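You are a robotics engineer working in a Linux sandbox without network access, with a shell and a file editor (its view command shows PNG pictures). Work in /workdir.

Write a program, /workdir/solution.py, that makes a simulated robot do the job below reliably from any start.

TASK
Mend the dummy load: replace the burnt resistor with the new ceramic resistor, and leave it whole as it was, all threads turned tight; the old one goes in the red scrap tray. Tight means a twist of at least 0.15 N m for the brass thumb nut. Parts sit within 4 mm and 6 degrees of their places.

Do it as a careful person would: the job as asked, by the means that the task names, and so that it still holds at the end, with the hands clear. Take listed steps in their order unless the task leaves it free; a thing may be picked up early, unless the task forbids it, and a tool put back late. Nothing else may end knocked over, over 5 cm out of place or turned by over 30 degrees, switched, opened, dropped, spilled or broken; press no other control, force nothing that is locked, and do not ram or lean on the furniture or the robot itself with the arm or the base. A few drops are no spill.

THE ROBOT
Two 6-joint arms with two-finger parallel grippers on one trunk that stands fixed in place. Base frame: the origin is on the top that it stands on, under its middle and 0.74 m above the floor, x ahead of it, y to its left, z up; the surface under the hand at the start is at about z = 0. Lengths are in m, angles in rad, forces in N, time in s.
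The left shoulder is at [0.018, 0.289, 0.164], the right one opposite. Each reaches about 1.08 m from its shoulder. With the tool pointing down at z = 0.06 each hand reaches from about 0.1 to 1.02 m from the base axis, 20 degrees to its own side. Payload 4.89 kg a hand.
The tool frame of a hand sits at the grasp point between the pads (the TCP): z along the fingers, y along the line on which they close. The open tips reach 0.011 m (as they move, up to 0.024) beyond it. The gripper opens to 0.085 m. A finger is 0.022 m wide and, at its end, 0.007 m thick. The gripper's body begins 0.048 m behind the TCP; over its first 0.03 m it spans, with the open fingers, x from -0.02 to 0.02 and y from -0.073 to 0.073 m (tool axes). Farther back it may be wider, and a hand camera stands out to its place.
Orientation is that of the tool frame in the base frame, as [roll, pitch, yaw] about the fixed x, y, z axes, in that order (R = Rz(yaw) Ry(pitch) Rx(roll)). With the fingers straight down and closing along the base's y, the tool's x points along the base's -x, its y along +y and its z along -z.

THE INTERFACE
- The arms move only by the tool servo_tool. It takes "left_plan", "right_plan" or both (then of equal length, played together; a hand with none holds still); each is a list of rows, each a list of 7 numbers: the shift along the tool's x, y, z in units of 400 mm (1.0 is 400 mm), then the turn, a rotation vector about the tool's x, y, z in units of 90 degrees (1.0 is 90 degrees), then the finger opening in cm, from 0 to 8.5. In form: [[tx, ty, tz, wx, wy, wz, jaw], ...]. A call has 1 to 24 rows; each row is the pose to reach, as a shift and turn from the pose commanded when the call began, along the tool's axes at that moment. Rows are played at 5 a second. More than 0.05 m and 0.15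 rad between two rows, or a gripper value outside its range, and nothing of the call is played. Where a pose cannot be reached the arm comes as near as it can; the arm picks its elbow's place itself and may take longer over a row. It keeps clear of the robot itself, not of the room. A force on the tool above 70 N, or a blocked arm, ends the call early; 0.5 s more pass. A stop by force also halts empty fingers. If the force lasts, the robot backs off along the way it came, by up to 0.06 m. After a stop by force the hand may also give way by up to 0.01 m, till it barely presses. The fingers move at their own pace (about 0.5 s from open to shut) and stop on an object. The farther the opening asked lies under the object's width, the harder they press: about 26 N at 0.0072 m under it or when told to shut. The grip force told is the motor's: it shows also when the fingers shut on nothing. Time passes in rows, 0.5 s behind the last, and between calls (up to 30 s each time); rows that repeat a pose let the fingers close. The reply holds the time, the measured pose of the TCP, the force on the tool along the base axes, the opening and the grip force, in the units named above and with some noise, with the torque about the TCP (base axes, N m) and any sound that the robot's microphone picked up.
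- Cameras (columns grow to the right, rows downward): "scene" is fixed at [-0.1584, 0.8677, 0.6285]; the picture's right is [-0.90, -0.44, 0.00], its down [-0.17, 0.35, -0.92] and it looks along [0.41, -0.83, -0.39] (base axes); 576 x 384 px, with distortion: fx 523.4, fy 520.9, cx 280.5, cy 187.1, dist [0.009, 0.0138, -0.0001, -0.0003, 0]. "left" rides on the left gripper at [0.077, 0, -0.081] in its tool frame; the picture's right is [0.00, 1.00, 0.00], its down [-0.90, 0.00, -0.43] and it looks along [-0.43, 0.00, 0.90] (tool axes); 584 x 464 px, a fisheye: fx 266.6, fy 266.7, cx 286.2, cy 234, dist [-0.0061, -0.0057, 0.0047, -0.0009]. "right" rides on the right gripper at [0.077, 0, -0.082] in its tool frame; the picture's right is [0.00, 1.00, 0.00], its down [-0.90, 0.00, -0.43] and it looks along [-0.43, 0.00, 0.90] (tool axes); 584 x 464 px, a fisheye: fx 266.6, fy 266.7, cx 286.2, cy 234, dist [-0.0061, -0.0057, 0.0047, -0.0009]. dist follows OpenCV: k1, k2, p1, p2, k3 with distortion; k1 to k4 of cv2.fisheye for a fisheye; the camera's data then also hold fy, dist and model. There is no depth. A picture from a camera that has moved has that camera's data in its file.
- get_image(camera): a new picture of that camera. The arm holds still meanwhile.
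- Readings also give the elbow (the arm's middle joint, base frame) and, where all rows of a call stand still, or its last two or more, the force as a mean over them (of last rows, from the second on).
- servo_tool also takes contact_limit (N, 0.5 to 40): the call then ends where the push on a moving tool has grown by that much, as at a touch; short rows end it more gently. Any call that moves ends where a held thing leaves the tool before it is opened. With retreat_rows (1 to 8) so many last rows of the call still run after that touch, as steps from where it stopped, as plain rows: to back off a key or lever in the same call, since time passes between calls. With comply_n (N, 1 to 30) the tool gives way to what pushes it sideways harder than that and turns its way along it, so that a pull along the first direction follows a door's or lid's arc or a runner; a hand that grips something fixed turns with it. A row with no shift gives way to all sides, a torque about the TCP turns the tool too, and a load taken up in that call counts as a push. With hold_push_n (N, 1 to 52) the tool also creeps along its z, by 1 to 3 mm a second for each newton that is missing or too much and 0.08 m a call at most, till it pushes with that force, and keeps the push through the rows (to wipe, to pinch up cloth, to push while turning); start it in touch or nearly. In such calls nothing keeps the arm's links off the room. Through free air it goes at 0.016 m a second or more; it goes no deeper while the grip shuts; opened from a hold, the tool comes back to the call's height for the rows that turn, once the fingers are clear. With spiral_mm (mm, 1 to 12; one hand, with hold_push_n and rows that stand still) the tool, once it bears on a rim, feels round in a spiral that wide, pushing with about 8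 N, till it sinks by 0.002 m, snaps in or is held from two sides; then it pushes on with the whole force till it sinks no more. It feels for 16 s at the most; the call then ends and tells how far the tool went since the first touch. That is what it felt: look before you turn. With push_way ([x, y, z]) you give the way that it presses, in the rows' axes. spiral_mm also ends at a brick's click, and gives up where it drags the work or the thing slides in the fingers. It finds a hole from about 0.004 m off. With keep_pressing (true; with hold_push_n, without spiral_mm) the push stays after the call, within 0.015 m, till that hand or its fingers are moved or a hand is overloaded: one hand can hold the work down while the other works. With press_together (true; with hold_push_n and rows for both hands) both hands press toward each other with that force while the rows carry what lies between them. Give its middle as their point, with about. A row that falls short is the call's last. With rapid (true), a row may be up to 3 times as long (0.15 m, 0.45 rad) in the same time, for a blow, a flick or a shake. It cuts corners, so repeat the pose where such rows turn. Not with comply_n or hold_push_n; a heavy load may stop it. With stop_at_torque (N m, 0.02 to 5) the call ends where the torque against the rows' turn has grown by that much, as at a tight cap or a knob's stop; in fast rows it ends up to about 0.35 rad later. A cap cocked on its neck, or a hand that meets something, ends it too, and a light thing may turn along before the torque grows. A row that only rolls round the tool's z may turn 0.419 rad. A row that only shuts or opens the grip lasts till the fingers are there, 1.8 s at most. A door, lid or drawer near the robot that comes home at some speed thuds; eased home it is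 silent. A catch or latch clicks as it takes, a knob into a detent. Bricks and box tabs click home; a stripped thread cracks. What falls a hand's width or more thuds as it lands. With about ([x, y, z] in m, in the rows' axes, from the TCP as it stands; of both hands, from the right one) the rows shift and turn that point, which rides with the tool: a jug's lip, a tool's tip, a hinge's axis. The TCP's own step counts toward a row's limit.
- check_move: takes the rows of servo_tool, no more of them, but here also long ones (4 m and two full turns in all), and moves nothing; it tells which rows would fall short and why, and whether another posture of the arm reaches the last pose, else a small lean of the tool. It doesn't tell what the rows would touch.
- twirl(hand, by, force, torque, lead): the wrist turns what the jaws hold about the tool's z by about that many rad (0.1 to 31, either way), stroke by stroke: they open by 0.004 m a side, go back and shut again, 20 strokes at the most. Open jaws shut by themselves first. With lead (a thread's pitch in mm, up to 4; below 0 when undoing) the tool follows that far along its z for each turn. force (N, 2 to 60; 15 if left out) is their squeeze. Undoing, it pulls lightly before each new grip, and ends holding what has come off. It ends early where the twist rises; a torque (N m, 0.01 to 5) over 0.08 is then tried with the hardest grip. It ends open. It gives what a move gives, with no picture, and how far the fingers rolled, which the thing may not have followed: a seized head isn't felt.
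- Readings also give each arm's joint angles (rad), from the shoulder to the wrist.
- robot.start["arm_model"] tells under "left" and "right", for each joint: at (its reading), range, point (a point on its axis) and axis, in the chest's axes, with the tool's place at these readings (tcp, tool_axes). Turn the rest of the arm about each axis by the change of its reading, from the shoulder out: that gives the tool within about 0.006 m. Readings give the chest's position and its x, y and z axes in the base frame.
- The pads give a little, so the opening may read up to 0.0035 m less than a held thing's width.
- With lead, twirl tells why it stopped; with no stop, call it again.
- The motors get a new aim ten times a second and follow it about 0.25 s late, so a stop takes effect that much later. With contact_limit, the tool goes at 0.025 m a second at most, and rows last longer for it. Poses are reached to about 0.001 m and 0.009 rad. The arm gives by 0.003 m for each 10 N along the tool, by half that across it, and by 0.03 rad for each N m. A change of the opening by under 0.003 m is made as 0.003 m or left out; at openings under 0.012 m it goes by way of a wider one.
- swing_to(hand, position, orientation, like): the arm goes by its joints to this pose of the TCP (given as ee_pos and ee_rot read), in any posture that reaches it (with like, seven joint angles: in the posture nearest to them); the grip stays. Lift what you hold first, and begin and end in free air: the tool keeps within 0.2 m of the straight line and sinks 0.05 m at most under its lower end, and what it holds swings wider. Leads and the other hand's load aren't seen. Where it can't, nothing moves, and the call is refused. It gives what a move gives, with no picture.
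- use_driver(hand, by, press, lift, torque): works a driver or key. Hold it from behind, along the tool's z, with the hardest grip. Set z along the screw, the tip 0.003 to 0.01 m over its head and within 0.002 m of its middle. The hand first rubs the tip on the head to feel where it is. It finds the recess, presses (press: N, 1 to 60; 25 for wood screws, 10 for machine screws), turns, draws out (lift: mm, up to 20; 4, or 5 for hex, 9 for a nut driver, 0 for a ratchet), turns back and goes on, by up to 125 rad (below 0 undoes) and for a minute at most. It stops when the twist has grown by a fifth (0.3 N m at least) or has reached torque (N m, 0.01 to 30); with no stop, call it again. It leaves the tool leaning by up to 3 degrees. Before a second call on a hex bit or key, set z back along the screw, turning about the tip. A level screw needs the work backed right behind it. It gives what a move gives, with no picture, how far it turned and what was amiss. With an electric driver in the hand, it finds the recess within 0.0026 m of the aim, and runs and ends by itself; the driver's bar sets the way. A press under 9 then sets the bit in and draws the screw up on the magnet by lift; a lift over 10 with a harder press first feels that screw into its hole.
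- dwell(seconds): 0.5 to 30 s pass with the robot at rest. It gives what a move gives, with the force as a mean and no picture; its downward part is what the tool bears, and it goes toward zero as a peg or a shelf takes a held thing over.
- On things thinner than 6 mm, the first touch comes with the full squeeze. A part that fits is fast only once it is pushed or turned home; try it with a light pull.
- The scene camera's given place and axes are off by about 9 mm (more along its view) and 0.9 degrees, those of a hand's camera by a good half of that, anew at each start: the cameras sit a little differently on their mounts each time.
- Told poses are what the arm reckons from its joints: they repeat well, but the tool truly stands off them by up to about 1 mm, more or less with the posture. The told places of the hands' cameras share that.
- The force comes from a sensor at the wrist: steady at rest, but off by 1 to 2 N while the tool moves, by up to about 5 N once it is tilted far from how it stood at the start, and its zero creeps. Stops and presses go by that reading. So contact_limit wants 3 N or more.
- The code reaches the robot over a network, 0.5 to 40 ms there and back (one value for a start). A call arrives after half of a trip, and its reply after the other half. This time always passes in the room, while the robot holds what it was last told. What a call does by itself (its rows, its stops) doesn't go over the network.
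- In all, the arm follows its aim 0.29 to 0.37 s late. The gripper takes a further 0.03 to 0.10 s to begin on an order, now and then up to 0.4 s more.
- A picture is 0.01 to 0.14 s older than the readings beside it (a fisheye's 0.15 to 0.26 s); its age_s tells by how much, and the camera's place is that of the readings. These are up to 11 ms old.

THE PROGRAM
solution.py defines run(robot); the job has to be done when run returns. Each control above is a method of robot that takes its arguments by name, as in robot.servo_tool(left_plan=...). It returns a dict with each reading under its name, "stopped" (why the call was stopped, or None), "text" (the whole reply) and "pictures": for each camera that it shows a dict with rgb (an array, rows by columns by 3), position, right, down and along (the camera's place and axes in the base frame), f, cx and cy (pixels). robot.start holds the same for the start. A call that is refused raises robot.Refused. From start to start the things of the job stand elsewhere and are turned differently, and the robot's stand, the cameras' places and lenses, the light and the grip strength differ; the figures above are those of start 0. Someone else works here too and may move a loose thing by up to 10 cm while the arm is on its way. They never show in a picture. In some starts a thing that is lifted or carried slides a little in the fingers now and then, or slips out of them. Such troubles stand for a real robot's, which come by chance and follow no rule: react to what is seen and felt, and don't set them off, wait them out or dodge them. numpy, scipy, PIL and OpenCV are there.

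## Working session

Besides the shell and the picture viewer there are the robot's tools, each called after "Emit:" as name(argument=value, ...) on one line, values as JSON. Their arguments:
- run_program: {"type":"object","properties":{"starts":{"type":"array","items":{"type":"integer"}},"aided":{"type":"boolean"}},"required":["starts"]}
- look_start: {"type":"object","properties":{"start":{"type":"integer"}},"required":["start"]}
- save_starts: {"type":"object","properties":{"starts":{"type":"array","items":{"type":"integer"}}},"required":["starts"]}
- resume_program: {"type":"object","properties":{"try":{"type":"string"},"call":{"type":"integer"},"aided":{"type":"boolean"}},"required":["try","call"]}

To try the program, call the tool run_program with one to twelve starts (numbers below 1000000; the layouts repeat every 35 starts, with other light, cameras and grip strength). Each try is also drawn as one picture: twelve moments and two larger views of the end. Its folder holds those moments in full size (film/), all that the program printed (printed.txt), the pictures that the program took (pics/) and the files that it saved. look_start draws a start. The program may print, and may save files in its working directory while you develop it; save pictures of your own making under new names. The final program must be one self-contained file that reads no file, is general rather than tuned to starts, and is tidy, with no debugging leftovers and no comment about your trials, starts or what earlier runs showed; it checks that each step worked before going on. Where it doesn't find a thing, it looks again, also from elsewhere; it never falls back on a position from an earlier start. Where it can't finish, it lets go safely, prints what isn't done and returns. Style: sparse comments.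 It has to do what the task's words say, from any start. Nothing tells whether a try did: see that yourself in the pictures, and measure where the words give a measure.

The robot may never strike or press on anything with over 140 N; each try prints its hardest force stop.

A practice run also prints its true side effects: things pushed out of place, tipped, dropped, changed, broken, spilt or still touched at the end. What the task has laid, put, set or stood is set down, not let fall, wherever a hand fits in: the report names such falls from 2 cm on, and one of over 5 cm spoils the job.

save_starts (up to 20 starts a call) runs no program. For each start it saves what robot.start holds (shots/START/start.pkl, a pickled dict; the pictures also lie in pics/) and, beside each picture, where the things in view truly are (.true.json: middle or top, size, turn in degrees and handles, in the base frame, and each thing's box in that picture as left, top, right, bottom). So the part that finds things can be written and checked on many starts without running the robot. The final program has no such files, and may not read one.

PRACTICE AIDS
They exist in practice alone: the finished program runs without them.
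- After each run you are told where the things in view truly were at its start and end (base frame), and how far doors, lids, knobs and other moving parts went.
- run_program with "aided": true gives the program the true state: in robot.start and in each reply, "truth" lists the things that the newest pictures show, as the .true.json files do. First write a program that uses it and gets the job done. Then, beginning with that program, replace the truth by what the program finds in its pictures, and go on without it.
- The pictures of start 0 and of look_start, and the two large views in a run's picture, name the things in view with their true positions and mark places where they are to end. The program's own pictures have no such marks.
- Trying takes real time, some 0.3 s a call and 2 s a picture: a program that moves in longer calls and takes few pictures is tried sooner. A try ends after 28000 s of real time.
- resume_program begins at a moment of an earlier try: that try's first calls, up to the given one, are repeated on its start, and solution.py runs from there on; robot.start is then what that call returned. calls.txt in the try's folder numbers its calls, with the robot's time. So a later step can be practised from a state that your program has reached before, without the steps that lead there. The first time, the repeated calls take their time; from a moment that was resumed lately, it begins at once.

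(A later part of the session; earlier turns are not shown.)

```bash
cd /workdir && sed -n 420,702p dev/p2_job.py; cat dev/dbg.py; cat dev/build.sh; cat dev/lg.py
```

```text
    def goal_for(self, pose):
        return hand_goal(pose @ np.linalg.inv(self.inside))

    def height_over(self, pose):
        return (self.arm.pose @ self.inside)[2, 3] - pose[2, 3]

    def release(self, pose, spare=SPARE_OPENING):
        self.lying[self.held] = pose
        self.held = None
        self.arm.grip(self.arm.opening + spare)

    def set_down(self, pose, spare=SPARE_OPENING):
        """Lowers the held part by touch onto a flat place and lets go."""
        arm, part, goal = self.arm, self.held, self.goal_for(pose)
        self.travel(goal)
        if not arm.move(raised(goal, 0.012), step=0.005, contact_limit=4):
            arm.move(raised(goal, -0.014), step=0.0015, contact_limit=4)
        if arm.opening < 0.005:
            raise Setback(f'the {part.name} left the fingers')
        if abs(self.height_over(pose)) > 0.012:
            raise Setback(f'the {part.name} met something on the way down')
        self.release(pose, spare)

    def insert(self, pose):
        """Lowers the held part by touch into its place on the load and lets go."""
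        arm, part = self.arm, self.held
        self.travel(self.goal_for(pose))
        self.measure_held()
        for shift in ((0, 0), (0, 0), (1, 0), (-1, 0), (0, 1), (0, -1), (0, 0)):
            start = self.goal_for(pose) + np.r_[0.0007 * np.array(shift), part.entry + 0.003, 0, 0, 0]
            if arm.aim[Z] < start[Z] - 0.001:
                arm.move(start, step=0.004)
            if not arm.move(start, step=0.004, contact_limit=4):
                arm.settle(start, *((0.00045, STUDS[1]) if part in (HOOD, BAR) else (0.0003,)))
                if not arm.rise(-part.entry - 0.009, step=0.001, contact_limit=4):
                    raise Setback(f'the {part.name} found nothing to rest on')
            self.note(f'down {shift} {self.height_over(pose) * 1000:.1f} F {arm.force}')
            if self.height_over(pose) > 0.002:
                self.measure_held()
            if self.height_over(pose) < 0.45 * part.entry:
                return self.release(pose)
            if self.height_over(pose) > part.entry + 0.006:
                break
        raise Setback(f'the {part.name} does not go into its place')

    def check_seated(self, part):
        seat = self.seat(part)
        view = self.look_down(seat)
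        pose, share = fit([view], part.edges, seat, part.free if part is HOOD else FLAT)
        self.note(f'seated {share:.2f}', between(seat, pose))
        if share < 0.5 or (abs(numbers(between(seat, pose))) > [0.0025, 0.0025, 0.0025, 0.04, 0.03, 0.08]).any():
            raise Setback(f'the {part.name} does not sit in its place')
        del self.lying[part]
        self.fitted.add(part)

    def recover(self):
        """Gets the hand empty and clear after a setback."""
        arm = self.arm
        arm.wait()
        if self.held and arm.opening > 0.005 and self.spot is not None:
            if arm.at[Z] < self.board + TRAVEL_HEIGHT - 0.02:
                arm.rise(0.02, step=0.005, contact_limit=8)
            spot, self.spot = self.spot, None
            try:
                self.set_down(spot)
            except Setback:
                if arm.opening > 0.005:
                    self.set_down(self.free_spot(self.held))
        self.held = None
        if arm.jaw == 0:
            arm.grip(arm.opening + SPARE_OPENING)
        self.travel(np.r_[arm.aim[:3], 0, 0, arm.aim[YAW]])

    # Threads

    def grip_nut(self, nut, top, sense):
        """Takes the nut with the wrist at the end of its range from which it can turn in that sense."""
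        self.close_on(nut, np.r_[top + UP * nut.grip, 0, 0, wrist_middle(top) - sense * (WRIST_RANGE - 0.1)], nut.size[Y])

    def wind_back(self, nut, top, sense):
        arm = self.arm
        arm.grip(nut.size[Y] + SPARE_OPENING)
        arm.aim = arm.at.copy() if (abs(arm.aim - arm.at)[ROLL:] > 0.012).any() else arm.aim
        arm.spin(arm.wrist - sense * WRIST_RANGE)
        top[Z] = self.board + nut.seat + np.clip(self.turns[nut] * PITCH, 0, THREAD + 0.0005)
        hand = np.r_[top + UP * nut.grip, 0, 0, arm.aim[YAW]]
        arm.move(hand)
        arm.settle(hand, 0.0006)
        self.shut_on(nut, nut.size[Y])

    def turn_nut(self, nut, angle, **options):
        before = self.arm.at[YAW]
        stopped = self.arm.spin(angle, PITCH, **options)
        self.turns[nut] += (self.arm.at[YAW] - before) / (2 * np.pi)
        return stopped

    def comes_free(self):
        arm = self.arm
        arm.wait()
        bearing, start = arm.force[Z], arm.aim
        arm.rise(0.002, step=0.002, still=3, contact_limit=5)
        if arm.force[Z] - bearing > -3:
            return True
        arm.move(start, step=0.002)
        return False

    def unscrew(self, nut):
        arm, spot = self.arm, self.free_spot(nut)
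        top = self.find_on_stud(nut)
        self.grip_nut(nut, top, 1)
        while self.turns[nut] < 12:
            self.turn_nut(nut, arm.wrist + WRIST_RANGE)
            if self.turns[nut] > THREAD / PITCH + 0.3 and self.comes_free():
                self.hold(nut, arm.pose @ frame(z=-nut.grip))
                if not arm.rise(nut.entry + 0.002, step=0.002, contact_limit=5):
                    self.turns[nut], self.spot = THREAD / PITCH, spot
                    return self.set_down(spot)
                self.held = None
                self.fitted.add(nut)
                del self.lying[nut]
            self.wind_back(nut, top, 1)
        raise Failure(f'the {nut.name} does not come off')

    def steady_twist(self):
        readings = []
        for _ in range(3):
            self.arm.wait()
            readings.append(self.arm.twist)
        return np.mean(readings)

    def tighten(self, nut):
        arm = self.arm
        top = self.find_on_stud(nut)
        self.grip_nut(nut, top, -1)
        arm.rise(-0.0008)
        while self.turns[nut] > -5:
            if self.turn_nut(nut, arm.wrist - WRIST_RANGE, stop_at_torque=0.07) and self.nip_up(nut, top):
                return
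            self.wind_back(nut, top, -1)
        raise Failure(f'the {nut.name} does not get tight')

    def nip_up(self, nut, top):
        """Turns on in small steps till the twist is enough; tells whether it got there."""
        arm = self.arm
        arm.grip(nut.size[Y] + SPARE_OPENING)
        arm.aim = arm.at.copy()
        if arm.wrist > WRIST_RANGE - 1.8:
            arm.spin(arm.wrist - WRIST_RANGE + 2)
        hand = np.r_[top[:2], arm.at[Z], 0, 0, arm.aim[YAW]]
        arm.move(hand)
        arm.settle(hand, 0.0005)
        slack, twist = self.steady_twist(), 0.0
        self.shut_on(nut, nut.size[Y])
        for step in range(12):
            self.turn_nut(nut, -np.clip((TIGHT - twist) * 0.7, 0.06, 0.15), pace=0.05)
            twist = arm.twist - slack
            if twist > TIGHT_ENOUGH:
                twist = self.steady_twist() - slack
            self.note(f'twist {self.turns[nut]:.2f} {twist:.3f} {slack:.3f}')
            if twist > TIGHT or step > 7 and twist > TIGHT_ENOUGH:
                arm.grip(nut.size[Y] + SPARE_OPENING)
                return True
        return False

    # The steps

    def make_room(self):
        idle = Arm(self.robot, IDLE_HAND)
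        for x, y, z, yaw in ((0.42, idle.aim[Y], 0.4, 0), (0.4, 0.53, 0.5, 0.6), (0.22, 0.62, 0.62, 1.3),
                             (0.06, 0.63, 0.66, 2.0)):
            idle.move((x, y, z, 0, 0, yaw))

    def rests_on_board(self, part, pose):
        return pose[2, 3] < self.board + part.size[2] + 0.001 and not self.on_load(pose)

    def take_off(self, part):
        if part in self.fitted and part.round:
            return self.unscrew(part)
        if part in self.fitted:
            spot = self.free_spot(part)
            pose, _ = fit([self.track_load()], part.edges, self.seat(part), reaches=(4, 3, 2, 1.5))
        else:
            pose = self.find(part)
            if self.rests_on_board(part, pose):
                return
            spot = self.free_spot(part)
        self.pick_up(part, pose, spot)
        self.set_down(spot)

    def find_burnt(self):
        view = self.track_load()
        patch = lattice([-0.005, 0.005], np.linspace(-0.012, 0.012, 7), 0.0)
        lights = [np.median(view.sample(view.smooth[..., 1], carry(self.load @ frame(x, 0, BURNT.seat), patch)))
                  for x in POCKETS]
        if min(lights) > 0.7 * np.median(lights):
            raise Setback('no resistor looks burnt')
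        self.places[BURNT] = self.places[RESISTOR] = POCKETS[int(np.argmin(lights))]
        self.label = max((imprint(view, pose) for pose in self.old_resistors()), key=np.std)

    def in_tray(self):
        tray = self.find(TRAY)
        view = self.look_down(tray)
        floor = self.board + TRAY_FLOOR + BURNT.size[2]
        return any((abs(between(tray, pose)[:2, 3]) < TRAY.size[:2] / 2 - 0.005).all()
                   for pose, _ in candidates(view, BURNT, floor, 'red'))

    def scrap_burnt(self):
        if BURNT not in self.fitted and self.in_tray():
            del self.lying[BURNT]
            return
        spot = self.free_spot(BURNT)
        self.find(TRAY)
        self.track_load()
        try:
            self.pick_up(BURNT, self.seat(BURNT), spot, (frame(z=BURNT.grip), BURNT.size[Y]))
        except Setback:
            if BURNT in self.fitted or self.held:
                raise
            self.pick_up(BURNT, self.find(BURNT), spot)
        tray = turned_near(self.lying[TRAY], heading(self.load), np.pi / 2)
        self.set_down(level(tray, self.board + TRAY_FLOOR + BURNT.size[2]), 0.007)
        if not self.in_tray():
            raise Setback('the burnt resistor is not in the tray')
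        del self.lying[BURNT]

    def fetch(self, part):
        """Picks a loose part up the way it has to be held to go in, putting it straight first if need be."""
        for _ in range(2):
            pose = self.find(part)
            grasp = self.grasp_for(part, pose)
            if grasp[1] == part.size[Y] and self.rests_on_board(part, pose):
                return self.pick_up(part, pose, pose, grasp)
            spot = self.free_spot(part)
            self.pick_up(part, pose, spot, grasp)
            self.set_down(spot)
        raise Setback(f'the {part.name} lies awkwardly')

    def put_on(self, part):
        if part is RESISTOR:
            self.fetch(part)
            self.track_load(-np.pi * (self.inside[0, 0] < 0))
        else:
            self.track_load()
            self.fetch(part)
        self.insert(self.seat(part))
        self.check_seated(part)

    def start_nut(self, nut):
        self.fetch(nut)
        self.insert(self.find_stud(nut) @ frame(z=nut.seat + THREAD - STUD_TOP))
        self.turns[nut] = THREAD / PITCH
        self.find_on_stud(nut)
        del self.lying[nut]
        self.fitted.add(nut)

    def last_look(self):
        next(self.surveys())

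    def steps(self):
        steps = [('making room for the working arm', self.make_room), ('finding the dummy load', self.find_load)]
        steps += [(f'taking the {part.name} off', partial(self.take_off, part)) for part in (*NUTS, HOOD, BAR)]
        steps += [('finding the burnt resistor', self.find_burnt), ('scrapping the burnt resistor', self.scrap_burnt)]
        steps += [(f'fitting the {part.name}', partial(self.put_on, part)) for part in (RESISTOR, BAR, HOOD)]
        for nut in NUTS:
            steps += [(f'putting the {nut.name} on', partial(self.start_nut, nut)),
                      (f'tightening the {nut.name}', partial(self.tighten, nut))]
        return steps + [('the last look', self.last_look)]

    def persist(self, step, attempts=5):
        for _ in range(attempts):
            try:
                return step()
            except Setback as trouble:
                print(f'Trying again: {trouble}.')
                self.recover()
        raise Failure('it went wrong time after time')


def run(robot):
    job = Job(robot)
    for name, step in job.steps():
        job.note('STEP ' + name)
        job.persist(step)


# ---- debug wrapper
import pickle, builtins, traceback, time
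_log = open('log.txt', 'w')
np.set_printoptions(linewidth=200, suppress=True, precision=2)
def L(*a): builtins.print(*a, file=_log, flush=True)
def _mm(p): n = numbers(p); return np.r_[n[:3]*1000, np.degrees(n[3:])].round(1)
class _Spy:
    def __init__(s, robot): s._r = robot; s.n = 0; s.truth = None; s.t = 0
    def __getattr__(s, k):
        f = getattr(s._r, k)
        if k in ('start', 'Refused'): return f
        def g(**kw):
            r = f(**kw); s.n += 1; s.t = r.get('time_s', s.t)
            if k == 'get_image': s.truth = r.get('truth')
            elif k != 'check_move':
                extra = [l for l in r['text'].split('\n') if not l.startswith(('right_', 'left_', 'chest', 'time_s', 'right joints allow', 'left joints allow'))]
                plan = kw.get('right_plan')
                L(f'  . {s.n} t={s.t:.0f}', k, len(plan) if plan else '', {a: b for a, b in kw.items() if 'plan' not in a} or '', np.array(r['right_ee_pos'])*1000, r['right_ee_rot'], 'F', r['right_ft_force'], 'M', r['right_moment'], 'op', r['right_opening'], r['right_gripper_force'], 'j7', r['right_joint angles'][6], '|'.join(extra).replace('changed by as much as was asked; the commanded pose now lies on the row', '~')[:200])
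            return r
        return g
_picture, _fit, _run = Job.picture, fit, run
_count = [0]
def _pic(self):
    v = _picture(self); _count[0] += 1
    T = self.robot.truth
    pickle.dump(dict(pic=v.picture, p=v.hand[:3, 3], R=v.hand[:3, :3]*FLIP, opening=v.opening, truth=T, offset=self.camera.offset, gain=self.camera.gain, load=self.load, held=self.held and (self.held.name, self.inside)), open('p%03d.pkl' % _count[0], 'wb'))
    L('PIC', _count[0], [(o['name'][:9], o['centre'], o['yaw'], o['tilt']) for o in T or [] if 'centre' in o and not any(w in o['name'] for w in ('board', 'leaflet', 'duster'))])
    return v
Job.picture = _pic
def fit(views, edges, pose, *a, **k):
    p, s = _fit(views, edges, pose, *a, **k); L('  fit', len(edges), _mm(pose), '->', _mm(p), round(float(s), 2), ('off', _mm(views[0].camera.offset)) if k.get('calibrate') else ''); return p, s
Job.note = lambda self, tag, pose=None: L('NOTE', tag, f't={self.robot.t:.0f} call={self.robot.n} pic={_count[0]}', _mm(pose) if pose is not None else '')
def _init(self, *a): Exception.__init__(self, *a); L('EXC', type(self).__name__, *a)
Setback.__init__ = _init; Failure.__init__ = _init
def run(robot):
    spy = _Spy(robot)
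    try: _run(spy)
    except Exception: L(traceback.format_exc()); print('CRASH', traceback.format_exc()[-120:])
    L('END', spy.t, spy.n, 'cpu', time.process_time())
cd /workdir/dev; cat p1_vision.py p2_job.py > sol.py; cp sol.py ../solution.py
[ "$1" = dbg ] && cat dbg.py >> ../solution.py
python -m pyflakes sol.py 2>/dev/null; python -c "import sol"
import sys,re
# lg.py run from to : compact log view
f,a,b=sys.argv[1],int(sys.argv[2]),int(sys.argv[3]); on=False
for l in open(f'/workdir/runs/{f}/log.txt'):
    m=re.match(r'  \. (\d+) ',l)
    if m: on=a<=int(m.group(1))<=b
    if not on or l.startswith('PIC'): continue
    l=l.strip().replace('servo_tool','s').replace("dwell  {'seconds': 0.5}",'w').replace("'contact_limit'",'cl').replace("'stop_at_torque'",'st').replace(',','')
    l=re.sub(r'\[-?3\.1\d* -?0\.0\d* (\S+)\]',r'\1',l); l=re.sub(r'stopped in row (\d+) \(right hand\)',r'STOP\1',l); l=re.sub(r' +',' ',l)
    print(l[:170])
```

Emit:
run_program(starts=[0,1,9,14], aided=true)

```text
start 0: the program ran to its end; ended at 830 s after 784 calls; force stops 0; side effects: scrap tray is still touched; picture: runs/021_start0/film.png
truly, at the start (base frame, m): ceramic resistor middle [0.438, -0.095, 0.019], turned 76.0 degrees; grey vented hood middle [0.33, 0.03, 0.057], turned -90.0 degrees; brass thumb nut middle [0.33, 0.094, 0.079], turned -90.0 degrees; brass thumb nut middle [0.33, -0.034, 0.079], turned -90.0 degrees; red scrap tray top [0.255, -0.185, 0.014], turned -90.0 degrees; dummy load leaflet middle [0.583, -0.036, 0.133], turned -92.0 degrees; finned heat sink middle [0.329, 0.021, 0.049], turned -90.0 degrees; green job board middle [0.32, 0.03, 0.012], turned -90.0 degrees; red scrap tray middle [0.255, -0.185, 0.022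], turned -90.0 degrees
truly, at the end (base frame, m): ceramic resistor middle [0.329, 0.067, 0.051], turned -90.0 degrees; ceramic resistor middle [0.329, 0.029, 0.051], turned -90.0 degrees; ceramic resistor middle [0.438, -0.095, 0.019], turned 76.0 degrees; orange clamp bar middle [0.425, 0.029, 0.015], turned -90.0 degrees; grey vented hood middle [0.225, 0.038, 0.025], turned -90.0 degrees; brass thumb nut middle [0.225, 0.169, 0.017], turned -89.0 degrees; brass thumb nut middle [0.225, -0.096, 0.017], turned -65.0 degrees; burnt resistor middle [0.406, 0.029, 0.338], turned 179.0 degrees; red scrap tray top [0.411, 0.029, 0.33], turned -180.0 degrees; red scrap tray middle [0.411, 0.029, 0.338], turned -180.0 degrees; dummy load leaflet middle [0.583, -0.036, 0.133], turned -92.0 degrees; finned heat sink middle [0.329, 0.02, 0.049], turned -90.0 degrees; green job board middle [0.32, 0.03, 0.012], turned -90.0 degrees
Trying again: the scrap tray was not found.
Trying again: out of reach.
Trying again: the scrap tray was not found.
Trying again: out of reach.
Trying again: the scrap tray was not found.
CRASH e 1078, in persist
    raise Failure('it went wrong time after time')
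<run_path>.Failure: it went wrong time after time

start 1: the program ran to its end; ended at 835 s after 806 calls; force stops 0; side effects: scrap tray is still touched; picture: runs/021_start1/film.png
truly, at the start (base frame, m): ceramic resistor middle [0.388, 0.033, 0.019], turned 64.0 degrees; grey vented hood middle [0.28, 0.08, 0.057], turned -90.0 degrees; brass thumb nut middle [0.28, 0.144, 0.079], turned -90.0 degrees; brass thumb nut middle [0.28, 0.016, 0.079], turned -90.0 degrees; red scrap tray top [0.205, -0.135, 0.014], turned -90.0 degrees; dummy load leaflet middle [0.54, 0.057, 0.133], turned -89.0 degrees
truly, at the end (base frame, m): ceramic resistor middle [0.278, 0.117, 0.051], turned -90.0 degrees; ceramic resistor middle [0.279, 0.079, 0.051], turned -90.0 degrees; ceramic resistor middle [0.388, 0.033, 0.019], turned 64.0 degrees; orange clamp bar middle [0.372, 0.14, 0.015], turned -90.0 degrees; grey vented hood middle [0.175, 0.088, 0.025], turned -90.0 degrees; brass thumb nut middle [0.175, 0.219, 0.017], turned -124.0 degrees; brass thumb nut middle [0.176, -0.045, 0.017], turned -76.0 degrees; burnt resistor middle [0.36, 0.079, 0.338], turned 179.0 degrees; red scrap tray top [0.362, 0.08, 0.329], turned -180.0 degrees; red scrap tray middle [0.361, 0.08, 0.337], turned -180.0 degrees; dummy load leaflet middle [0.54, 0.057, 0.133], turned -89.0 degrees; finned heat sink middle [0.278, 0.07, 0.049], turned -90.0 degrees; green job board middle [0.27, 0.08, 0.012], turned -90.0 degrees
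Trying again: the scrap tray was not found.
Trying again: the scrap tray was not found.
Trying again: the scrap tray was not found.
Trying again: the scrap tray was not found.
Trying again: the scrap tray was not found.
CRASH e 1078, in persist
    raise Failure('it went wrong time after time')
<run_path>.Failure: it went wrong time after time

start 9: the program ran to its end; ended at 277 s after 299 calls; force stops 0; side effects: none; picture: runs/021_start9/film.png
truly, at the start (base frame, m): ceramic resistor middle [0.372, -0.035, 0.019], turned 97.0 degrees; grey vented hood middle [0.33, 0.18, 0.057], turned -90.0 degrees; brass thumb nut middle [0.33, 0.244, 0.079], turned -90.0 degrees; brass thumb nut middle [0.33, 0.116, 0.079], turned -90.0 degrees; red scrap tray top [0.255, -0.035, 0.014], turned -90.0 degrees; dummy load leaflet middle [0.596, 0.147, 0.133], turned -90.0 degrees; finned heat sink middle [0.33, 0.171, 0.049], turned -90.0 degrees; green job board middle [0.32, 0.18, 0.012], turned -90.0 degrees; red scrap tray middle [0.255, -0.035, 0.022], turned -90.0 degrees
truly, at the end (base frame, m): ceramic resistor middle [0.372, -0.035, 0.019], turned 97.0 degrees; grey vented hood middle [0.33, 0.179, 0.057], turned -90.0 degrees; brass thumb nut middle [0.33, 0.243, 0.079], turned -90.0 degrees; brass thumb nut middle [0.263, 0.081, 0.022], turned -81.0 degrees; red scrap tray top [0.255, -0.035, 0.014], turned -90.0 degrees; finned heat sink middle [0.329, 0.17, 0.049], turned -90.0 degrees; green job board middle [0.32, 0.18, 0.012], turned -90.0 degrees; duster middle [0.302, 0.651, 0.018], its own corners [[0.232, 0.626, 0.001], [0.18, 0.678, 0.007], [0.45, 0.656, 0.001], [0.328, 0.536, 0.001]], 28% lying open; dummy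 load leaflet middle [0.596, 0.147, 0.133], turned -90.0 degrees
Trying again: stopped in row 13 (right hand): the held thing left the tool; the commanded pose is now the measured one.
CRASH , free, share = views[0].camera, list(free), 0.0
                          ~~~~~^^^
IndexError: list index out of range

start 14: the program ran to its end; ended at 1124 s after 1451 calls; force stops 0; side effects: none; picture: runs/021_start14/film.png
truly, at the start (base frame, m): ceramic resistor middle [0.414, 0.134, 0.019], turned 68.0 degrees; grey vented hood middle [0.33, 0.08, 0.057], turned -90.0 degrees; brass thumb nut middle [0.33, 0.144, 0.079], turned -90.0 degrees; brass thumb nut middle [0.33, 0.016, 0.079], turned -90.0 degrees; red scrap tray top [0.255, -0.135, 0.014], turned -90.0 degrees; dummy load leaflet middle [0.581, -0.001, 0.133], turned -92.0 degrees; red scrap tray middle [0.255, -0.135, 0.022], turned -90.0 degrees
truly, at the end (base frame, m): ceramic resistor middle [0.414, 0.134, 0.019], turned 68.0 degrees; grey vented hood middle [0.33, 0.08, 0.057], turned -90.0 degrees; brass thumb nut middle [0.33, 0.144, 0.079], turned -90.0 degrees; brass thumb nut middle [0.275, -0.012, 0.022], turned -48.0 degrees; red scrap tray top [0.255, -0.135, 0.014], turned -90.0 degrees; red scrap tray middle [0.255, -0.135, 0.022], turned -90.0 degrees; finned heat sink middle [0.329, 0.071, 0.049], turned -90.0 degrees; green job board middle [0.32, 0.08, 0.012], turned -90.0 degrees; dummy load leaflet middle [0.581, -0.001, 0.133], turned -92.0 degrees
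Trying again: stopped in row 12 (right hand): the held thing left the tool; the commanded pose is now the measured one.
Trying again: the right thumb nut was not found.
Trying again: the right thumb nut was not found.
Trying again: the right thumb nut was not found.
Trying again: the right thumb nut was not found.
CRASH e 1078, in persist
    raise Failure('it went wrong time after time')
<run_path>.Failure: it went wrong time after time
```

```bash
cd /workdir && grep -n "NOTE\|EXC" runs/021_start0/log.txt | cut -c1-150 | head -40; echo; grep -n "NOTE\|EXC" runs/021_start9/log.txt | cut -c1-150; echo; grep -n "NOTE\|EXC" runs/021_start14/log.txt | cut -c1-150
```

```text
1:NOTE STEP making room for the working arm t=0 call=0 pic=0 
6:NOTE STEP finding the dummy load t=8 call=4 pic=0 
30:NOTE STEP taking the right thumb nut off t=33 call=27 pic=7 
82:NOTE STEP taking the left thumb nut off t=143 call=80 pic=9 
135:NOTE STEP taking the hood off t=252 call=134 pic=11 
158:NOTE STEP taking the clamp bar off t=284 call=156 pic=13 
179:NOTE STEP finding the burnt resistor t=315 call=178 pic=15 
185:NOTE STEP scrapping the burnt resistor t=319 call=183 pic=16 
439:EXC Setback the scrap tray was not found
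581:EXC Setback out of reach
848:EXC Setback the scrap tray was not found
993:EXC Setback out of reach
1203:EXC Setback the scrap tray was not found
1206:EXC Failure it went wrong time after time

1:NOTE STEP making room for the working arm t=0 call=0 pic=0 
6:NOTE STEP finding the dummy load t=7 call=4 pic=0 
30:NOTE STEP taking the right thumb nut off t=31 call=27 pic=7 
80:EXC Setback stopped in row 13 (right hand): the held thing left the tool; the commanded pose is now the measured one

1:NOTE STEP making room for the working arm t=0 call=0 pic=0 
6:NOTE STEP finding the dummy load t=7 call=4 pic=0 
30:NOTE STEP taking the right thumb nut off t=31 call=27 pic=7 
78:EXC Setback stopped in row 12 (right hand): the held thing left the tool; the commanded pose is now the measured one
581:EXC Setback the right thumb nut was not found
1110:EXC Setback the right thumb nut was not found
1588:EXC Setback the right thumb nut was not found
2046:EXC Setback the right thumb nut was not found
2049:EXC Failure it went wrong time after time
```

View /workdir/runs/021_start0/film.png

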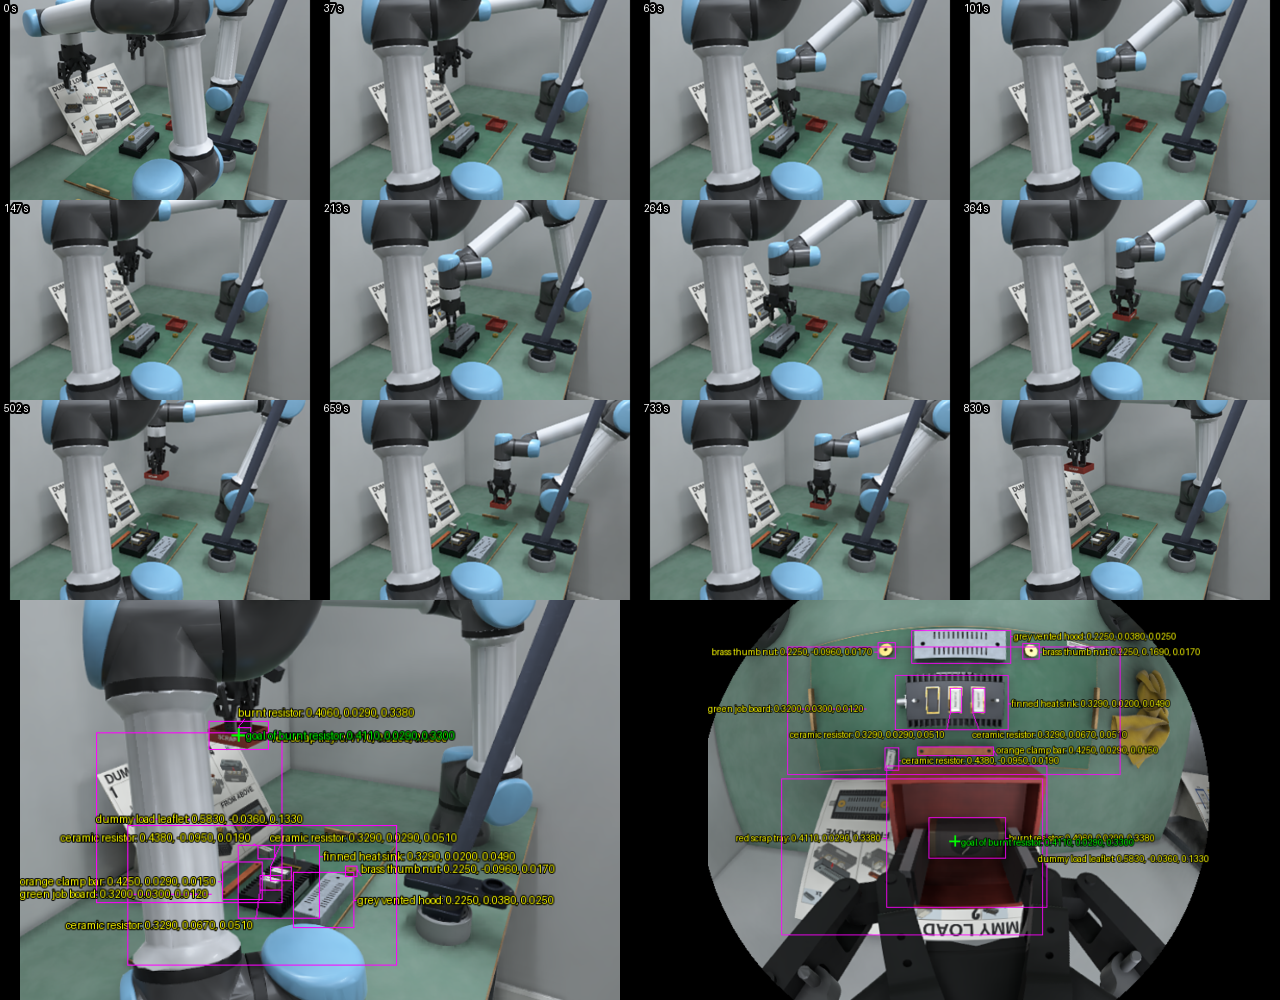

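```bash
cd /workdir && python dev/lg.py 021_start0 183 232 | head -90; grep -n "^PIC" runs/021_start0/log.txt | sed -n 17,23p | cut -c1-700
```

```text
. 185 t=322 s 12 [369.2 28.6 300.1] 3.14 F [-0.5 -0.1 -0.3] M [0.02 -0.06 -0.03] op 0.0281 0.1 j7 0.719
. 186 t=323 w [369.1 28.7 300. ] -3.141 F [-0.7 -0.5 -0.1] M [0.1 -0.09 -0.02] op 0.0281 0.0 j7 0.719
. 190 t=327 s 12 [ 255.5 -101.7 134.8] -1.567 F [-0.7 -0.7 0.1] M [0.13 -0.08 0.0] op 0.0281 0.1 j7 -0.925
. 191 t=328 w [ 255.5 -101.6 134.8] -1.569 F [-0.7 -0.8 0.0] M [0.14 -0.08 0.0] op 0.0281 0.0 j7 -0.923
. 194 t=330 s 2 [ 255.4 -162. 134.7] -1.569 F [-0.3 -0.2 0.3] M [0.04 -0.01 -0.01] op 0.0281 0.0 j7 -1.079
. 195 t=331 w [ 255.5 -162.2 134.5] -1.569 F [-0.2 0.0 0.2] M [0.02 0.01 -0.01] op 0.0281 0.1 j7 -1.077
fit 356 [ 255.9 -179.1 34. 0. 0. 5. ] -> [ 254.4 -186.4 34.8 0. 0. 0.1] 1.0
fit 356 [ 255.9 -179.1 34. 0. 0. 95. ] -> [ 254.3 -176.8 36.9 0. 0. 90.5] 0.0
fit 356 [ 255.9 -179.1 24. 0. 0. 95. ] -> [ 254.1 -176.7 36.4 0. 0. 90.9] 0.0
fit 356 [ 255.9 -179.1 44. 0. 0. 95. ] -> [ 259. -181.1 34. 0. 0. 90.6] 0.36
fit 356 [ 255.9 -179.1 14. 0. 0. 95. ] -> [ 254.1 -172.8 18.9 0. 0. 93. ] 0.34
fit 356 [ 255.9 -179.1 54. 0. 0. 95. ] -> [ 262.5 -187.9 46.8 0. 0. 90.1] 0.43
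fit 356 [ 254.4 -186.4 34. 0. 0. 0.1] -> [ 254.3 -186.4 34. 0. 0. 0.1] 1.0
. 198 t=333 s 7 [327.7 105.1 134.2] -1.569 F [-0.5 -0.8 -0.3] M [0.15 -0.07 -0.01] op 0.0281 0.0 j7 -0.702
. 199 t=334 w [328. 104.9 134.6] -1.569 F [-1.1 -1.0 -0.2] M [0.16 -0.15 -0.01] op 0.0281 0.0 j7 -0.703
fit 192 [328.3 27.8 10. 0. 0. 90. ] -> [328.7 27.6 10. 0. 0. 90. ] 1.0
. 201 t=336 s 3 [328.1 -10.4 134.6] -1.569 F [-0.4 -0.3 -0.5] M [0.05 -0.03 -0.01] op 0.052 0.0 j7 -0.86
. 202 t=339 s 13 {cl: 5} [328.5 -10.6 71.1] -1.569 F [-0.8 -0.4 0.0] M [0.06 -0.11 0.01] op 0.052 0.0 j7 -0.859
. 203 t=341 s 2 [328.5 -10.7 70.7] -1.569 F [-0.8 -0.5 -0.2] M [0.07 -0.09 0.0] op 0.04 25.6 j7 -0.859
. 204 t=342 s 2 {cl: 5} [328.9 -10.4 79.8] -1.569 F [-0.5 -0.5 -0.3] M [0.08 -0.05 -0.02] op 0.04 25.3 j7 -0.859
. 205 t=343 s 3 [328.3 -10.6 134.9] -1.569 F [-0.6 -0.3 -0.7] M [0.04 -0.05 -0.03] op 0.04 25.5 j7 -0.859
. 206 t=346 s 8 [ 253.4 -186.7 134.9] -1.569 F [0.0 -0.6 -0.3] M [0.13 0.03 -0.01] op 0.04 26.4 j7 -1.15
. 207 t=350 s 17 {cl: 4} [ 253.8 -186.7 55. ] -1.569 F [-1.1 -0.8 0.1] M [0.14 -0.14 -0.01] op 0.04 25.6 j7 -1.152
. 208 t=352 s 18 {cl: 4} [ 254. -186.4 42.7] -1.569 F [-1.3 -0.2 1.2] M [0.04 -0.18 0.0] op 0.04 25.8 j7 -1.15 STOP11: the force on the tool ~'s line as far along as the 
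. 209 t=354 s 2 [ 253.9 -186.5 42.6] -1.569 F [-0.8 -0.3 0.2] M [0.02 -0.08 0.01] op 0.0464 0.1 j7 -1.15
. 211 t=355 s 4 [ 253.9 -186.5 134.8] -1.569 F [-1.4 -0.8 -1.4] M [0.12 -0.18 -0.03] op 0.0464 0.1 j7 -1.15
. 212 t=356 s 2 [ 254.1 -109.6 134.3] -1.569 F [-1.4 -1.4 -0.4] M [0.22 -0.19 0.01] op 0.0464 0.1 j7 -0.932
. 213 t=357 w [ 254.2 -109.8 134.4] -1.569 F [-1.1 -1.1 -0.3] M [0.16 -0.16 0.0] op 0.0464 0.1 j7 -0.935
. 216 t=359 s 2 [ 253.7 -170. 134.3] -1.569 F [-1.1 0.0 -0.7] M [0.02 -0.11 0.0] op 0.0464 0.0 j7 -1.1
. 217 t=360 w [ 253.8 -169.9 134.3] -1.569 F [-0.8 0.2 -0.6] M [0.0 -0.08 0.0] op 0.0464 0.2 j7 -1.096
fit 356 [ 254.3 -186.4 34. 0. 0. 0.1] -> [ 254.3 -186.4 34. 0. 0. 0.1] 0.0
fit 356 [ 254.3 -186.4 24. 0. 0. 0.1] -> [ 254.3 -186.4 24. 0. 0. 0.1] 0.0
fit 356 [ 254.3 -186.4 44. 0. 0. 0.1] -> [ 255.9 -183.9 45.7 0. 0. -0.4] 0.05
fit 356 [ 254.3 -186.4 14. 0. 0. 0.1] -> [ 254.3 -186.4 14. 0. 0. 0.1] 0.0
fit 356 [ 254.3 -186.4 54. 0. 0. 0.1] -> [ 257.7 -188.1 52.6 0. 0. -0.5] 0.04
fit 356 [ 254.3 -186.4 34. 0. 0. 90.1] -> [ 254.3 -186.4 34. 0. 0. 90.1] 0.0
fit 356 [ 254.3 -186.4 24. 0. 0. 90.1] -> [ 254.3 -186.4 24. 0. 0. 90.1] 0.0
fit 356 [ 254.3 -186.4 44. 0. 0. 90.1] -> [ 254.3 -186.4 44. 0. 0. 90.1] 0.0
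fit 356 [ 254.3 -186.4 14. 0. 0. 90.1] -> [ 254.3 -186.4 14. 0. 0. 90.1] 0.0
fit 356 [ 254.3 -186.4 54. 0. 0. 90.1] -> [ 254.7 -184.7 55.4 0. 0. 89.5] 0.04
. 220 t=361 s 3 [275.4 -36.7 134.1] -1.569 F [-1.1 -0.8 -0.7] M [0.14 -0.16 -0.02] op 0.0464 0.0 j7 -0.822
. 221 t=362 w [275.5 -36.9 134.2] -1.569 F [-1.0 -0.8 -0.8] M [0.14 -0.14 -0.01] op 0.0464 0.1 j7 -0.824
. 224 t=363 s 2 [275.8 -96.8 134.7] -1.569 F [-0.7 0.0 -1.0] M [0.0 -0.09 -0.01] op 0.0464 0.0 j7 -0.944
. 225 t=364 w [275.8 -96.7 134.6] -1.569 F [-0.5 0.2 -0.9] M [-0.02 -0.06 -0.01] op 0.0464 0.1 j7 -0.942
fit 356 [ 276.3 -113.8 34. 0. 0. 75. ] -> [ 276.3 -113.8 34. 0. 0. 75. ] 0.0
fit 356 [ 276.3 -113.8 24. 0. 0. 75. ] -> [ 276.3 -113.8 24. 0. 0. 75. ] 0.0
fit 356 [ 276.3 -113.8 44. 0. 0. 75. ] -> [ 277.7 -114.9 60.7 0. 0. 89.2] 0.04
fit 356 [ 276.3 -113.8 14. 0. 0. 75. ] -> [ 276.3 -113.8 14. 0. 0. 75. ] 0.0
fit 356 [ 276.3 -113.8 54. 0. 0. 75. ] -> [ 279.7 -113.3 58.1 0. 0. 89.3] 0.05
fit 356 [ 276.3 -113.8 34. 0. 0. 165. ] -> [ 276.3 -113.8 34. 0. 0. 165. ] 0.0
fit 356 [ 276.3 -113.8 24. 0. 0. 165. ] -> [ 276.3 -113.8 24. 0. 0. 165. ] 0.0
fit 356 [ 276.3 -113.8 44. 0. 0. 165. ] -> [ 281.8 -105.1 36. 0. 0. 179.2] 0.05
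fit 356 [ 276.3 -113.8 14. 0. 0. 165. ] -> [ 276.3 -113.8 14. 0. 0. 165. ] 0.0
fit 356 [ 276.3 -113.8 54. 0. 0. 165. ] -> [ 275.8 -122.8 65.6 0. 0. 179.3] 0.04
. 228 t=366 s 3 [205.7 -38.8 134.9] -1.569 F [-0.7 -0.2 -0.4] M [0.07 -0.09 0.0] op 0.0464 0.1 j7 -0.698
. 229 t=367 w [205.8 -38.9 134.8] -1.569 F [-0.6 -0.8 -0.9] M [0.14 -0.09 -0.01] op 0.0464 0.0 j7 -0.702
. 232 t=368 s 2 [205.9 -98.8 134.4] -1.569 F [-1.1 0.4 -0.9] M [-0.04 -0.13 -0.02] op 0.0464 0.1 j7 -0.819
188:PIC 17 [('ceramic r', [0.329, 0.067, 0.051], -90.0, 0), ('ceramic r', [0.329, 0.029, 0.051], -90.0, 0), ('ceramic r', [0.438, -0.095, 0.019], 76.0, 0), ('orange cl', [0.425, 0.029, 0.015], -90.0, 0), ('grey vent', [0.225, 0.038, 0.025], -90.0, 0), ('brass thu', [0.225, 0.169, 0.017], -89.0, 0), ('brass thu', [0.225, -0.096, 0.017], -65.0, 0), ('burnt res', [0.329, -0.009, 0.051], -90.0, 0), ('finned he', [0.329, 0.02, 0.049], -90.0, 0), ('red scrap', [0.255, -0.185, 0.022], -90.0, 0)]
191:PIC 18 [('ceramic r', [0.438, -0.095, 0.019], 76.0, 0), ('orange cl', [0.425, 0.029, 0.015], -90.0, 0), ('grey vent', [0.225, 0.038, 0.025], -90.0, 0), ('brass thu', [0.225, 0.169, 0.017], -89.0, 0), ('brass thu', [0.225, -0.096, 0.017], -65.0, 0), ('burnt res', [0.329, -0.009, 0.051], -90.0, 0), ('red scrap', [0.255, -0.185, 0.022], -90.0, 0), ('finned he', [0.329, 0.02, 0.049], -90.0, 0)]
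194:PIC 19 [('ceramic r', [0.329, 0.067, 0.051], -90.0, 0), ('ceramic r', [0.329, 0.029, 0.051], -90.0, 0), ('ceramic r', [0.438, -0.095, 0.019], 76.0, 0), ('orange cl', [0.425, 0.029, 0.015], -90.0, 0), ('grey vent', [0.225, 0.038, 0.025], -90.0, 0), ('brass thu', [0.225, 0.169, 0.017], -89.0, 0), ('brass thu', [0.225, -0.096, 0.017], -65.0, 0), ('red scrap', [0.255, -0.185, 0.022], -90.0, 0), ('finned he', [0.329, 0.02, 0.049], -90.0, 0)]
204:PIC 20 [('ceramic r', [0.329, 0.067, 0.051], -90.0, 0), ('ceramic r', [0.329, 0.029, 0.051], -90.0, 0), ('ceramic r', [0.438, -0.095, 0.019], 76.0, 0), ('orange cl', [0.425, 0.029, 0.015], -90.0, 0), ('grey vent', [0.225, 0.038, 0.025], -90.0, 0), ('brass thu', [0.225, 0.169, 0.017], -89.0, 0), ('brass thu', [0.225, -0.096, 0.017], -65.0, 0), ('burnt res', [0.329, -0.009, 0.051], -90.0, 0), ('finned he', [0.329, 0.02, 0.049], -90.0, 0), ('red scrap', [0.255, -0.185, 0.022], -90.0, 0)]
218:PIC 21 [('ceramic r', [0.438, -0.095, 0.019], 76.0, 0), ('orange cl', [0.425, 0.029, 0.015], -90.0, 0), ('grey vent', [0.225, 0.038, 0.025], -90.0, 0), ('brass thu', [0.225, 0.169, 0.017], -89.0, 0), ('brass thu', [0.225, -0.096, 0.017], -65.0, 0), ('burnt res', [0.254, -0.108, 0.115], -90.0, 0), ('red scrap', [0.254, -0.109, 0.114], -90.0, 0), ('finned he', [0.329, 0.02, 0.049], -90.0, 0)]
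221:PIC 22 [('ceramic r', [0.438, -0.095, 0.019], 76.0, 0), ('orange cl', [0.425, 0.029, 0.015], -90.0, 0), ('grey vent', [0.225, 0.038, 0.025], -90.0, 0), ('brass thu', [0.225, 0.169, 0.017], -89.0, 0), ('brass thu', [0.225, -0.096, 0.017], -65.0, 0), ('burnt res', [0.253, -0.168, 0.114], -90.0, 0), ('red scrap', [0.254, -0.168, 0.114], -90.0, 0), ('finned he', [0.329, 0.02, 0.049], -90.0, 0)]
234:PIC 23 [('ceramic r', [0.329, 0.029, 0.051], -90.0, 0), ('ceramic r', [0.438, -0.095, 0.019], 76.0, 0), ('orange cl', [0.425, 0.029, 0.015], -90.0, 0), ('grey vent', [0.225, 0.038, 0.025], -90.0, 0), ('brass thu', [0.225, 0.169, 0.017], -89.0, 0), ('brass thu', [0.225, -0.096, 0.017], -65.0, 0), ('burnt res', [0.275, -0.035, 0.114], -90.0, 0), ('red scrap', [0.276, -0.036, 0.114], -90.0, 0), ('finned he', [0.329, 0.02, 0.049], -90.0, 0)]
```

```bash
cd /workdir && python dev/lg.py 021_start9 27 90 | head -80; grep -n "tray" dev/old_p2.py
```

```text
. 29 t=35 s 12 [370.2 179.1 300.5] -3.138 F [-0.2 0.5 0.3] M [-0.07 -0.02 0.01] op 0.0853 0.0 j7 0.888
. 30 t=36 w [370.6 178.3 300.3] -3.136 F [0.0 0.3 0.2] M [-0.04 0.0 0.01] op 0.0853 0.1 j7 0.885
. 34 t=41 s 12 [330.3 191.7 135.7] -1.569 F [0.2 0.1 0.6] M [0.0 0.02 0.02] op 0.0853 0.1 j7 -0.62
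. 35 t=42 w [330.6 191.7 135.2] -1.571 F [0.5 0.1 0.6] M [0.0 0.07 0.02] op 0.0853 0.1 j7 -0.62
fit 66 [331.7 115.7 86.3 0. 0. 0. ] -> [330.8 114.9 86.3 0. 0. 0. ] 1.0
. 37 t=46 s 13 [330.5 151.8 135.3] 2.925 F [-0.4 0.3 0.2] M [-0.03 -0.04 0.01] op 0.0355 0.0 j7 1.129
. 38 t=49 s 12 [331. 115. 136.1] 1.274 F [0.0 0.6 0.0] M [-0.08 0.01 0.01] op 0.0355 0.2 j7 2.742
. 39 t=51 s 8 {cl: 5} [330.7 114.6 98.4] 1.276 F [0.7 0.3 0.2] M [-0.06 0.1 0.02] op 0.0355 0.1 j7 2.74
. 40 t=52 s 2 [329.9 114.7 98.5] 1.276 F [-2.6 0.6 0.4] M [-0.07 0.02 0.03] op 0.0248 34.9 j7 2.74
. 41 t=56 s 14 [329.6 115.2 99.4] 0.611 F [-3.1 0.7 1.5] M [-0.07 0.04 -0.02] op 0.0248 35.2 j7 -2.876
. 42 t=57 s 2 [331. 115. 99.3] 0.613 F [0.3 0.4 0.6] M [-0.05 0.06 0.02] op 0.036 0.1 j7 -2.88
. 43 t=61 s 15 [331. 114.9 98.9] 1.133 F [0.3 0.6 0.1] M [-0.08 0.05 0.01] op 0.036 0.1 j7 2.885
. 44 t=62 s 1 [330.9 115. 98.9] 1.134 F [0.2 0.4 0.1] M [-0.06 0.03 0.03] op 0.036 0.2 j7 2.883
. 45 t=63 s 2 [330.1 115.1 99.1] 1.134 F [-2.7 1.4 0.3] M [-0.07 0.03 0.02] op 0.0248 35.0 j7 2.883
. 46 t=66 s 15 [329.9 115.3 99.9] 0.616 F [-0.9 3.4 0.4] M [-0.08 0.05 0.0] op 0.0248 34.9 j7 -2.88
. 47 t=68 s 2 [330.4 114.5 99.9] 0.618 F [-0.2 0.5 -0.1] M [-0.07 -0.03 0.01] op 0.0355 0.1 j7 -2.883
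. 48 t=72 s 15 [330.8 114.7 99.9] 1.136 F [0.2 0.6 0.6] M [-0.07 0.03 0.02] op 0.0355 0.1 j7 2.882
. 49 t=72 s 1 [330.8 114.7 99.9] 1.138 F [0.0 0.5 0.8] M [-0.06 0.0 0.01] op 0.0355 0.1 j7 2.88
. 50 t=74 s 2 [330.1 115. 100.1] 1.138 F [-3.2 1.6 1.3] M [0.01 0.06 0.02] op 0.0245 35.2 j7 2.88
. 51 t=77 s 15 [330.3 115.6 100.9] 0.614 F [-1.4 3.2 0.1] M [0.03 -0.04 0.0] op 0.024 34.6 j7 -2.88
. 52 t=79 s 2 [330.7 114.4 100.5] 0.613 F [0.2 0.2 0.1] M [-0.01 0.04 0.01] op 0.036 0.1 j7 -2.878
. 53 t=82 s 15 [330.8 114.4 100.7] 1.138 F [0.4 0.4 0.1] M [-0.05 0.06 0.02] op 0.036 0.0 j7 2.88
. 54 t=83 s 1 [330.7 114.4 100.8] 1.14 F [0.0 0.2 0.0] M [-0.03 0.0 0.01] op 0.036 0.1 j7 2.88
. 55 t=84 s 2 [330. 114.9 100.7] 1.14 F [-3.0 0.9 0.8] M [0.02 -0.02 0.03] op 0.024 34.0 j7 2.878
. 56 t=88 s 15 [329.8 115.1 101.8] 0.616 F [-0.9 3.1 0.9] M [-0.06 0.01 -0.02] op 0.024 34.6 j7 -2.88
. 57 t=90 s 2 [330.7 114.2 102. ] 0.607 F [0.0 0.1 0.6] M [-0.02 0.01 0.01] op 0.036 0.0 j7 -2.873
. 58 t=93 s 15 [331. 114.7 101.3] 1.143 F [0.6 0.6 0.2] M [-0.09 0.09 0.0] op 0.036 0.0 j7 2.875
. 59 t=94 s 1 [330.9 114.7 101.3] 1.145 F [0.5 0.7 0.2] M [-0.11 0.08 0.0] op 0.036 0.0 j7 2.873
. 60 t=95 s 2 [330.2 115. 102.2] 1.147 F [-2.3 2.3 0.2] M [-0.08 0.01 0.02] op 0.024 34.7 j7 2.873
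. 61 t=99 s 15 [330.3 115.2 103.1] 0.613 F [-0.8 3.6 0.5] M [-0.1 0.06 -0.02] op 0.024 35.2 j7 -2.878
. 62 t=100 s 2 [330.5 114.2 103. ] 0.615 F [0.4 0.6 0.6] M [-0.08 0.07 0.02] op 0.036 0.0 j7 -2.88
. 63 t=104 s 15 [330.3 114.9 102.4] 1.136 F [0.4 0.7 0.0] M [-0.11 0.06 0.0] op 0.036 0.0 j7 2.882
. 64 t=105 s 1 [330.2 114.9 102.5] 1.138 F [0.8 0.8 -0.1] M [-0.11 0.11 0.01] op 0.036 0.1 j7 2.88
. 65 t=106 s 2 [330. 114.9 102.7] 1.14 F [-0.9 0.4 0.9] M [-0.06 0.08 0.02] op 0.0245 34.3 j7 2.88
. 66 t=110 s 15 [330.3 115.1 103.6] 0.616 F [-0.9 3.5 -0.1] M [-0.07 0.08 -0.02] op 0.024 35.0 j7 -2.88
. 67 t=111 s 2 [330.5 114.2 103.7] 0.607 F [0.3 0.8 0.2] M [-0.13 0.05 0.02] op 0.036 0.0 j7 -2.875
. 68 t=115 s 15 [330.7 114.2 104.1] 1.138 F [0.4 0.6 0.6] M [-0.08 0.06 0.01] op 0.036 0.0 j7 2.878
. 69 t=116 s 1 [330.7 114.2 103.9] 1.138 F [0.3 0.3 0.6] M [-0.05 0.04 0.01] op 0.036 0.1 j7 2.878
. 70 t=117 s 2 [330.6 114.3 103.7] 1.14 F [0.4 0.6 0.2] M [-0.09 0.05 0.01] op 0.036 0.1 j7 2.878
. 71 t=118 s 2 [331.4 115.1 103.7] 1.14 F [0.9 0.1 0.3] M [0.0 0.14 0.01] op 0.036 0.0 j7 2.878
. 72 t=119 s 2 [330.5 115.7 103.9] 1.14 F [-1.3 3.2 -0.1] M [-0.03 0.06 0.03] op 0.0245 35.2 j7 2.878
. 73 t=123 s 15 [330.7 115.4 104.4] 0.611 F [0.1 0.2 0.5] M [-0.05 0.05 0.01] op 0.024 35.4 j7 -2.875
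. 74 t=124 w [330.8 115.4 104.4] 0.609 F [0.2 0.4 0.5] M [-0.07 0.03 0.01] op 0.024 34.9 j7 -2.873
. 75 t=126 s 5 {cl: 5} [330.7 115.3 106. ] 0.609 F [0.4 0.8 -0.5] M [-0.13 0.07 0.02] op 0.024 34.8 j7 -2.873
. 76 t=128 s 6 {cl: 5} [330.7 115.4 118.5] 0.609 F [-0.5 0.4 -0.3] M [-0.05 -0.08 0.0] op 0.024 34.6 j7 -2.873
. 77 t=128 s 1 [330.4 115.3 135.1] 0.609 F [0.2 0.2 -0.2] M [-0.03 0.05 0.0] op 0.024 34.8 j7 -2.873
. 78 t=131 s 16 [251.2 69.2 135.2] -1.052 F [-0.2 0.4 0.2] M [-0.06 -0.01 0.0] op 0.0 28.4 j7 -1.15 STOP13: the held thing left the tool; the commanded pose is now the me
EXC Setback STOP13: the held thing left the tool; the commanded pose is now the measured one
. 79 t=132 w [251.2 69.2 135.2] -1.051 F [0.2 0.5 0.6] M [-0.07 0.06 0.0] op 0.0 28.4 j7 -1.152
. 80 t=134 s 2 [251.2 69.3 135.2] -1.051 F [0.3 0.6 0.8] M [-0.08 0.06 0.01] op 0.012 0.0 j7 -1.152
. 81 t=135 s 1 [251.2 69.3 135.2] -1.051 F [0.2 0.5 0.3] M [-0.07 0.04 0.01] op 0.012 0.0 j7 -1.152
. 83 t=136 s 4 [330.5 192.4 135. ] -1.571 F [0.1 0.3 1.0] M [-0.07 0.02 0.01] op 0.012 0.1 j7 -0.618
. 84 t=137 w [330.5 192.5 134.9] -1.571 F [0.5 0.4 0.9] M [-0.08 0.07 0.02] op 0.012 0.1 j7 -0.618
. 87 t=139 s 2 [330.5 132.3 135.4] -1.571 F [0.1 0.8 0.3] M [-0.13 0.01 0.01] op 0.012 0.0 j7 -0.675
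. 88 t=140 w [330.4 132.5 135.4] -1.571 F [-0.1 1.0 0.3] M [-0.14 -0.01 0.01] op 0.012 0.0 j7 -0.675
fit 86 [ 330.7 115.3 94. -0. 0.1 -145.1] -> [ 331.7 115. 86.8 -0. 0.1 -145.1] 0.08
fit 86 [ 330.7 115.3 84. -0. 0.1 -145.1] -> [ 331.4 115.6 86.6 -0. 0.1 -145.1] 0.12
fit 86 [ 330.7 115.3 104. -0. 0.1 -145.1] -> [ 329.9 114.6 110.7 -0. 0.1 -145.1] 0.0
fit 86 [ 330.7 115.4 74. -0. 0.1 -145.1] -> [ 330.7 113.9 72.8 -0. 0.1 -145.1] 0.13
fit 86 [ 330.7 115.3 114. -0. 0.1 -145.1] -> [ 330.2 111.2 127.9 -0. 0.1 -145.1] 0.13
481:        tray = self.find(TRAY)
482:        self.lower(turned_near(tray, 0.6) @ frame(z=0.004 + BURNT.size[2] - TRAY.size[2]), 0.004)
```

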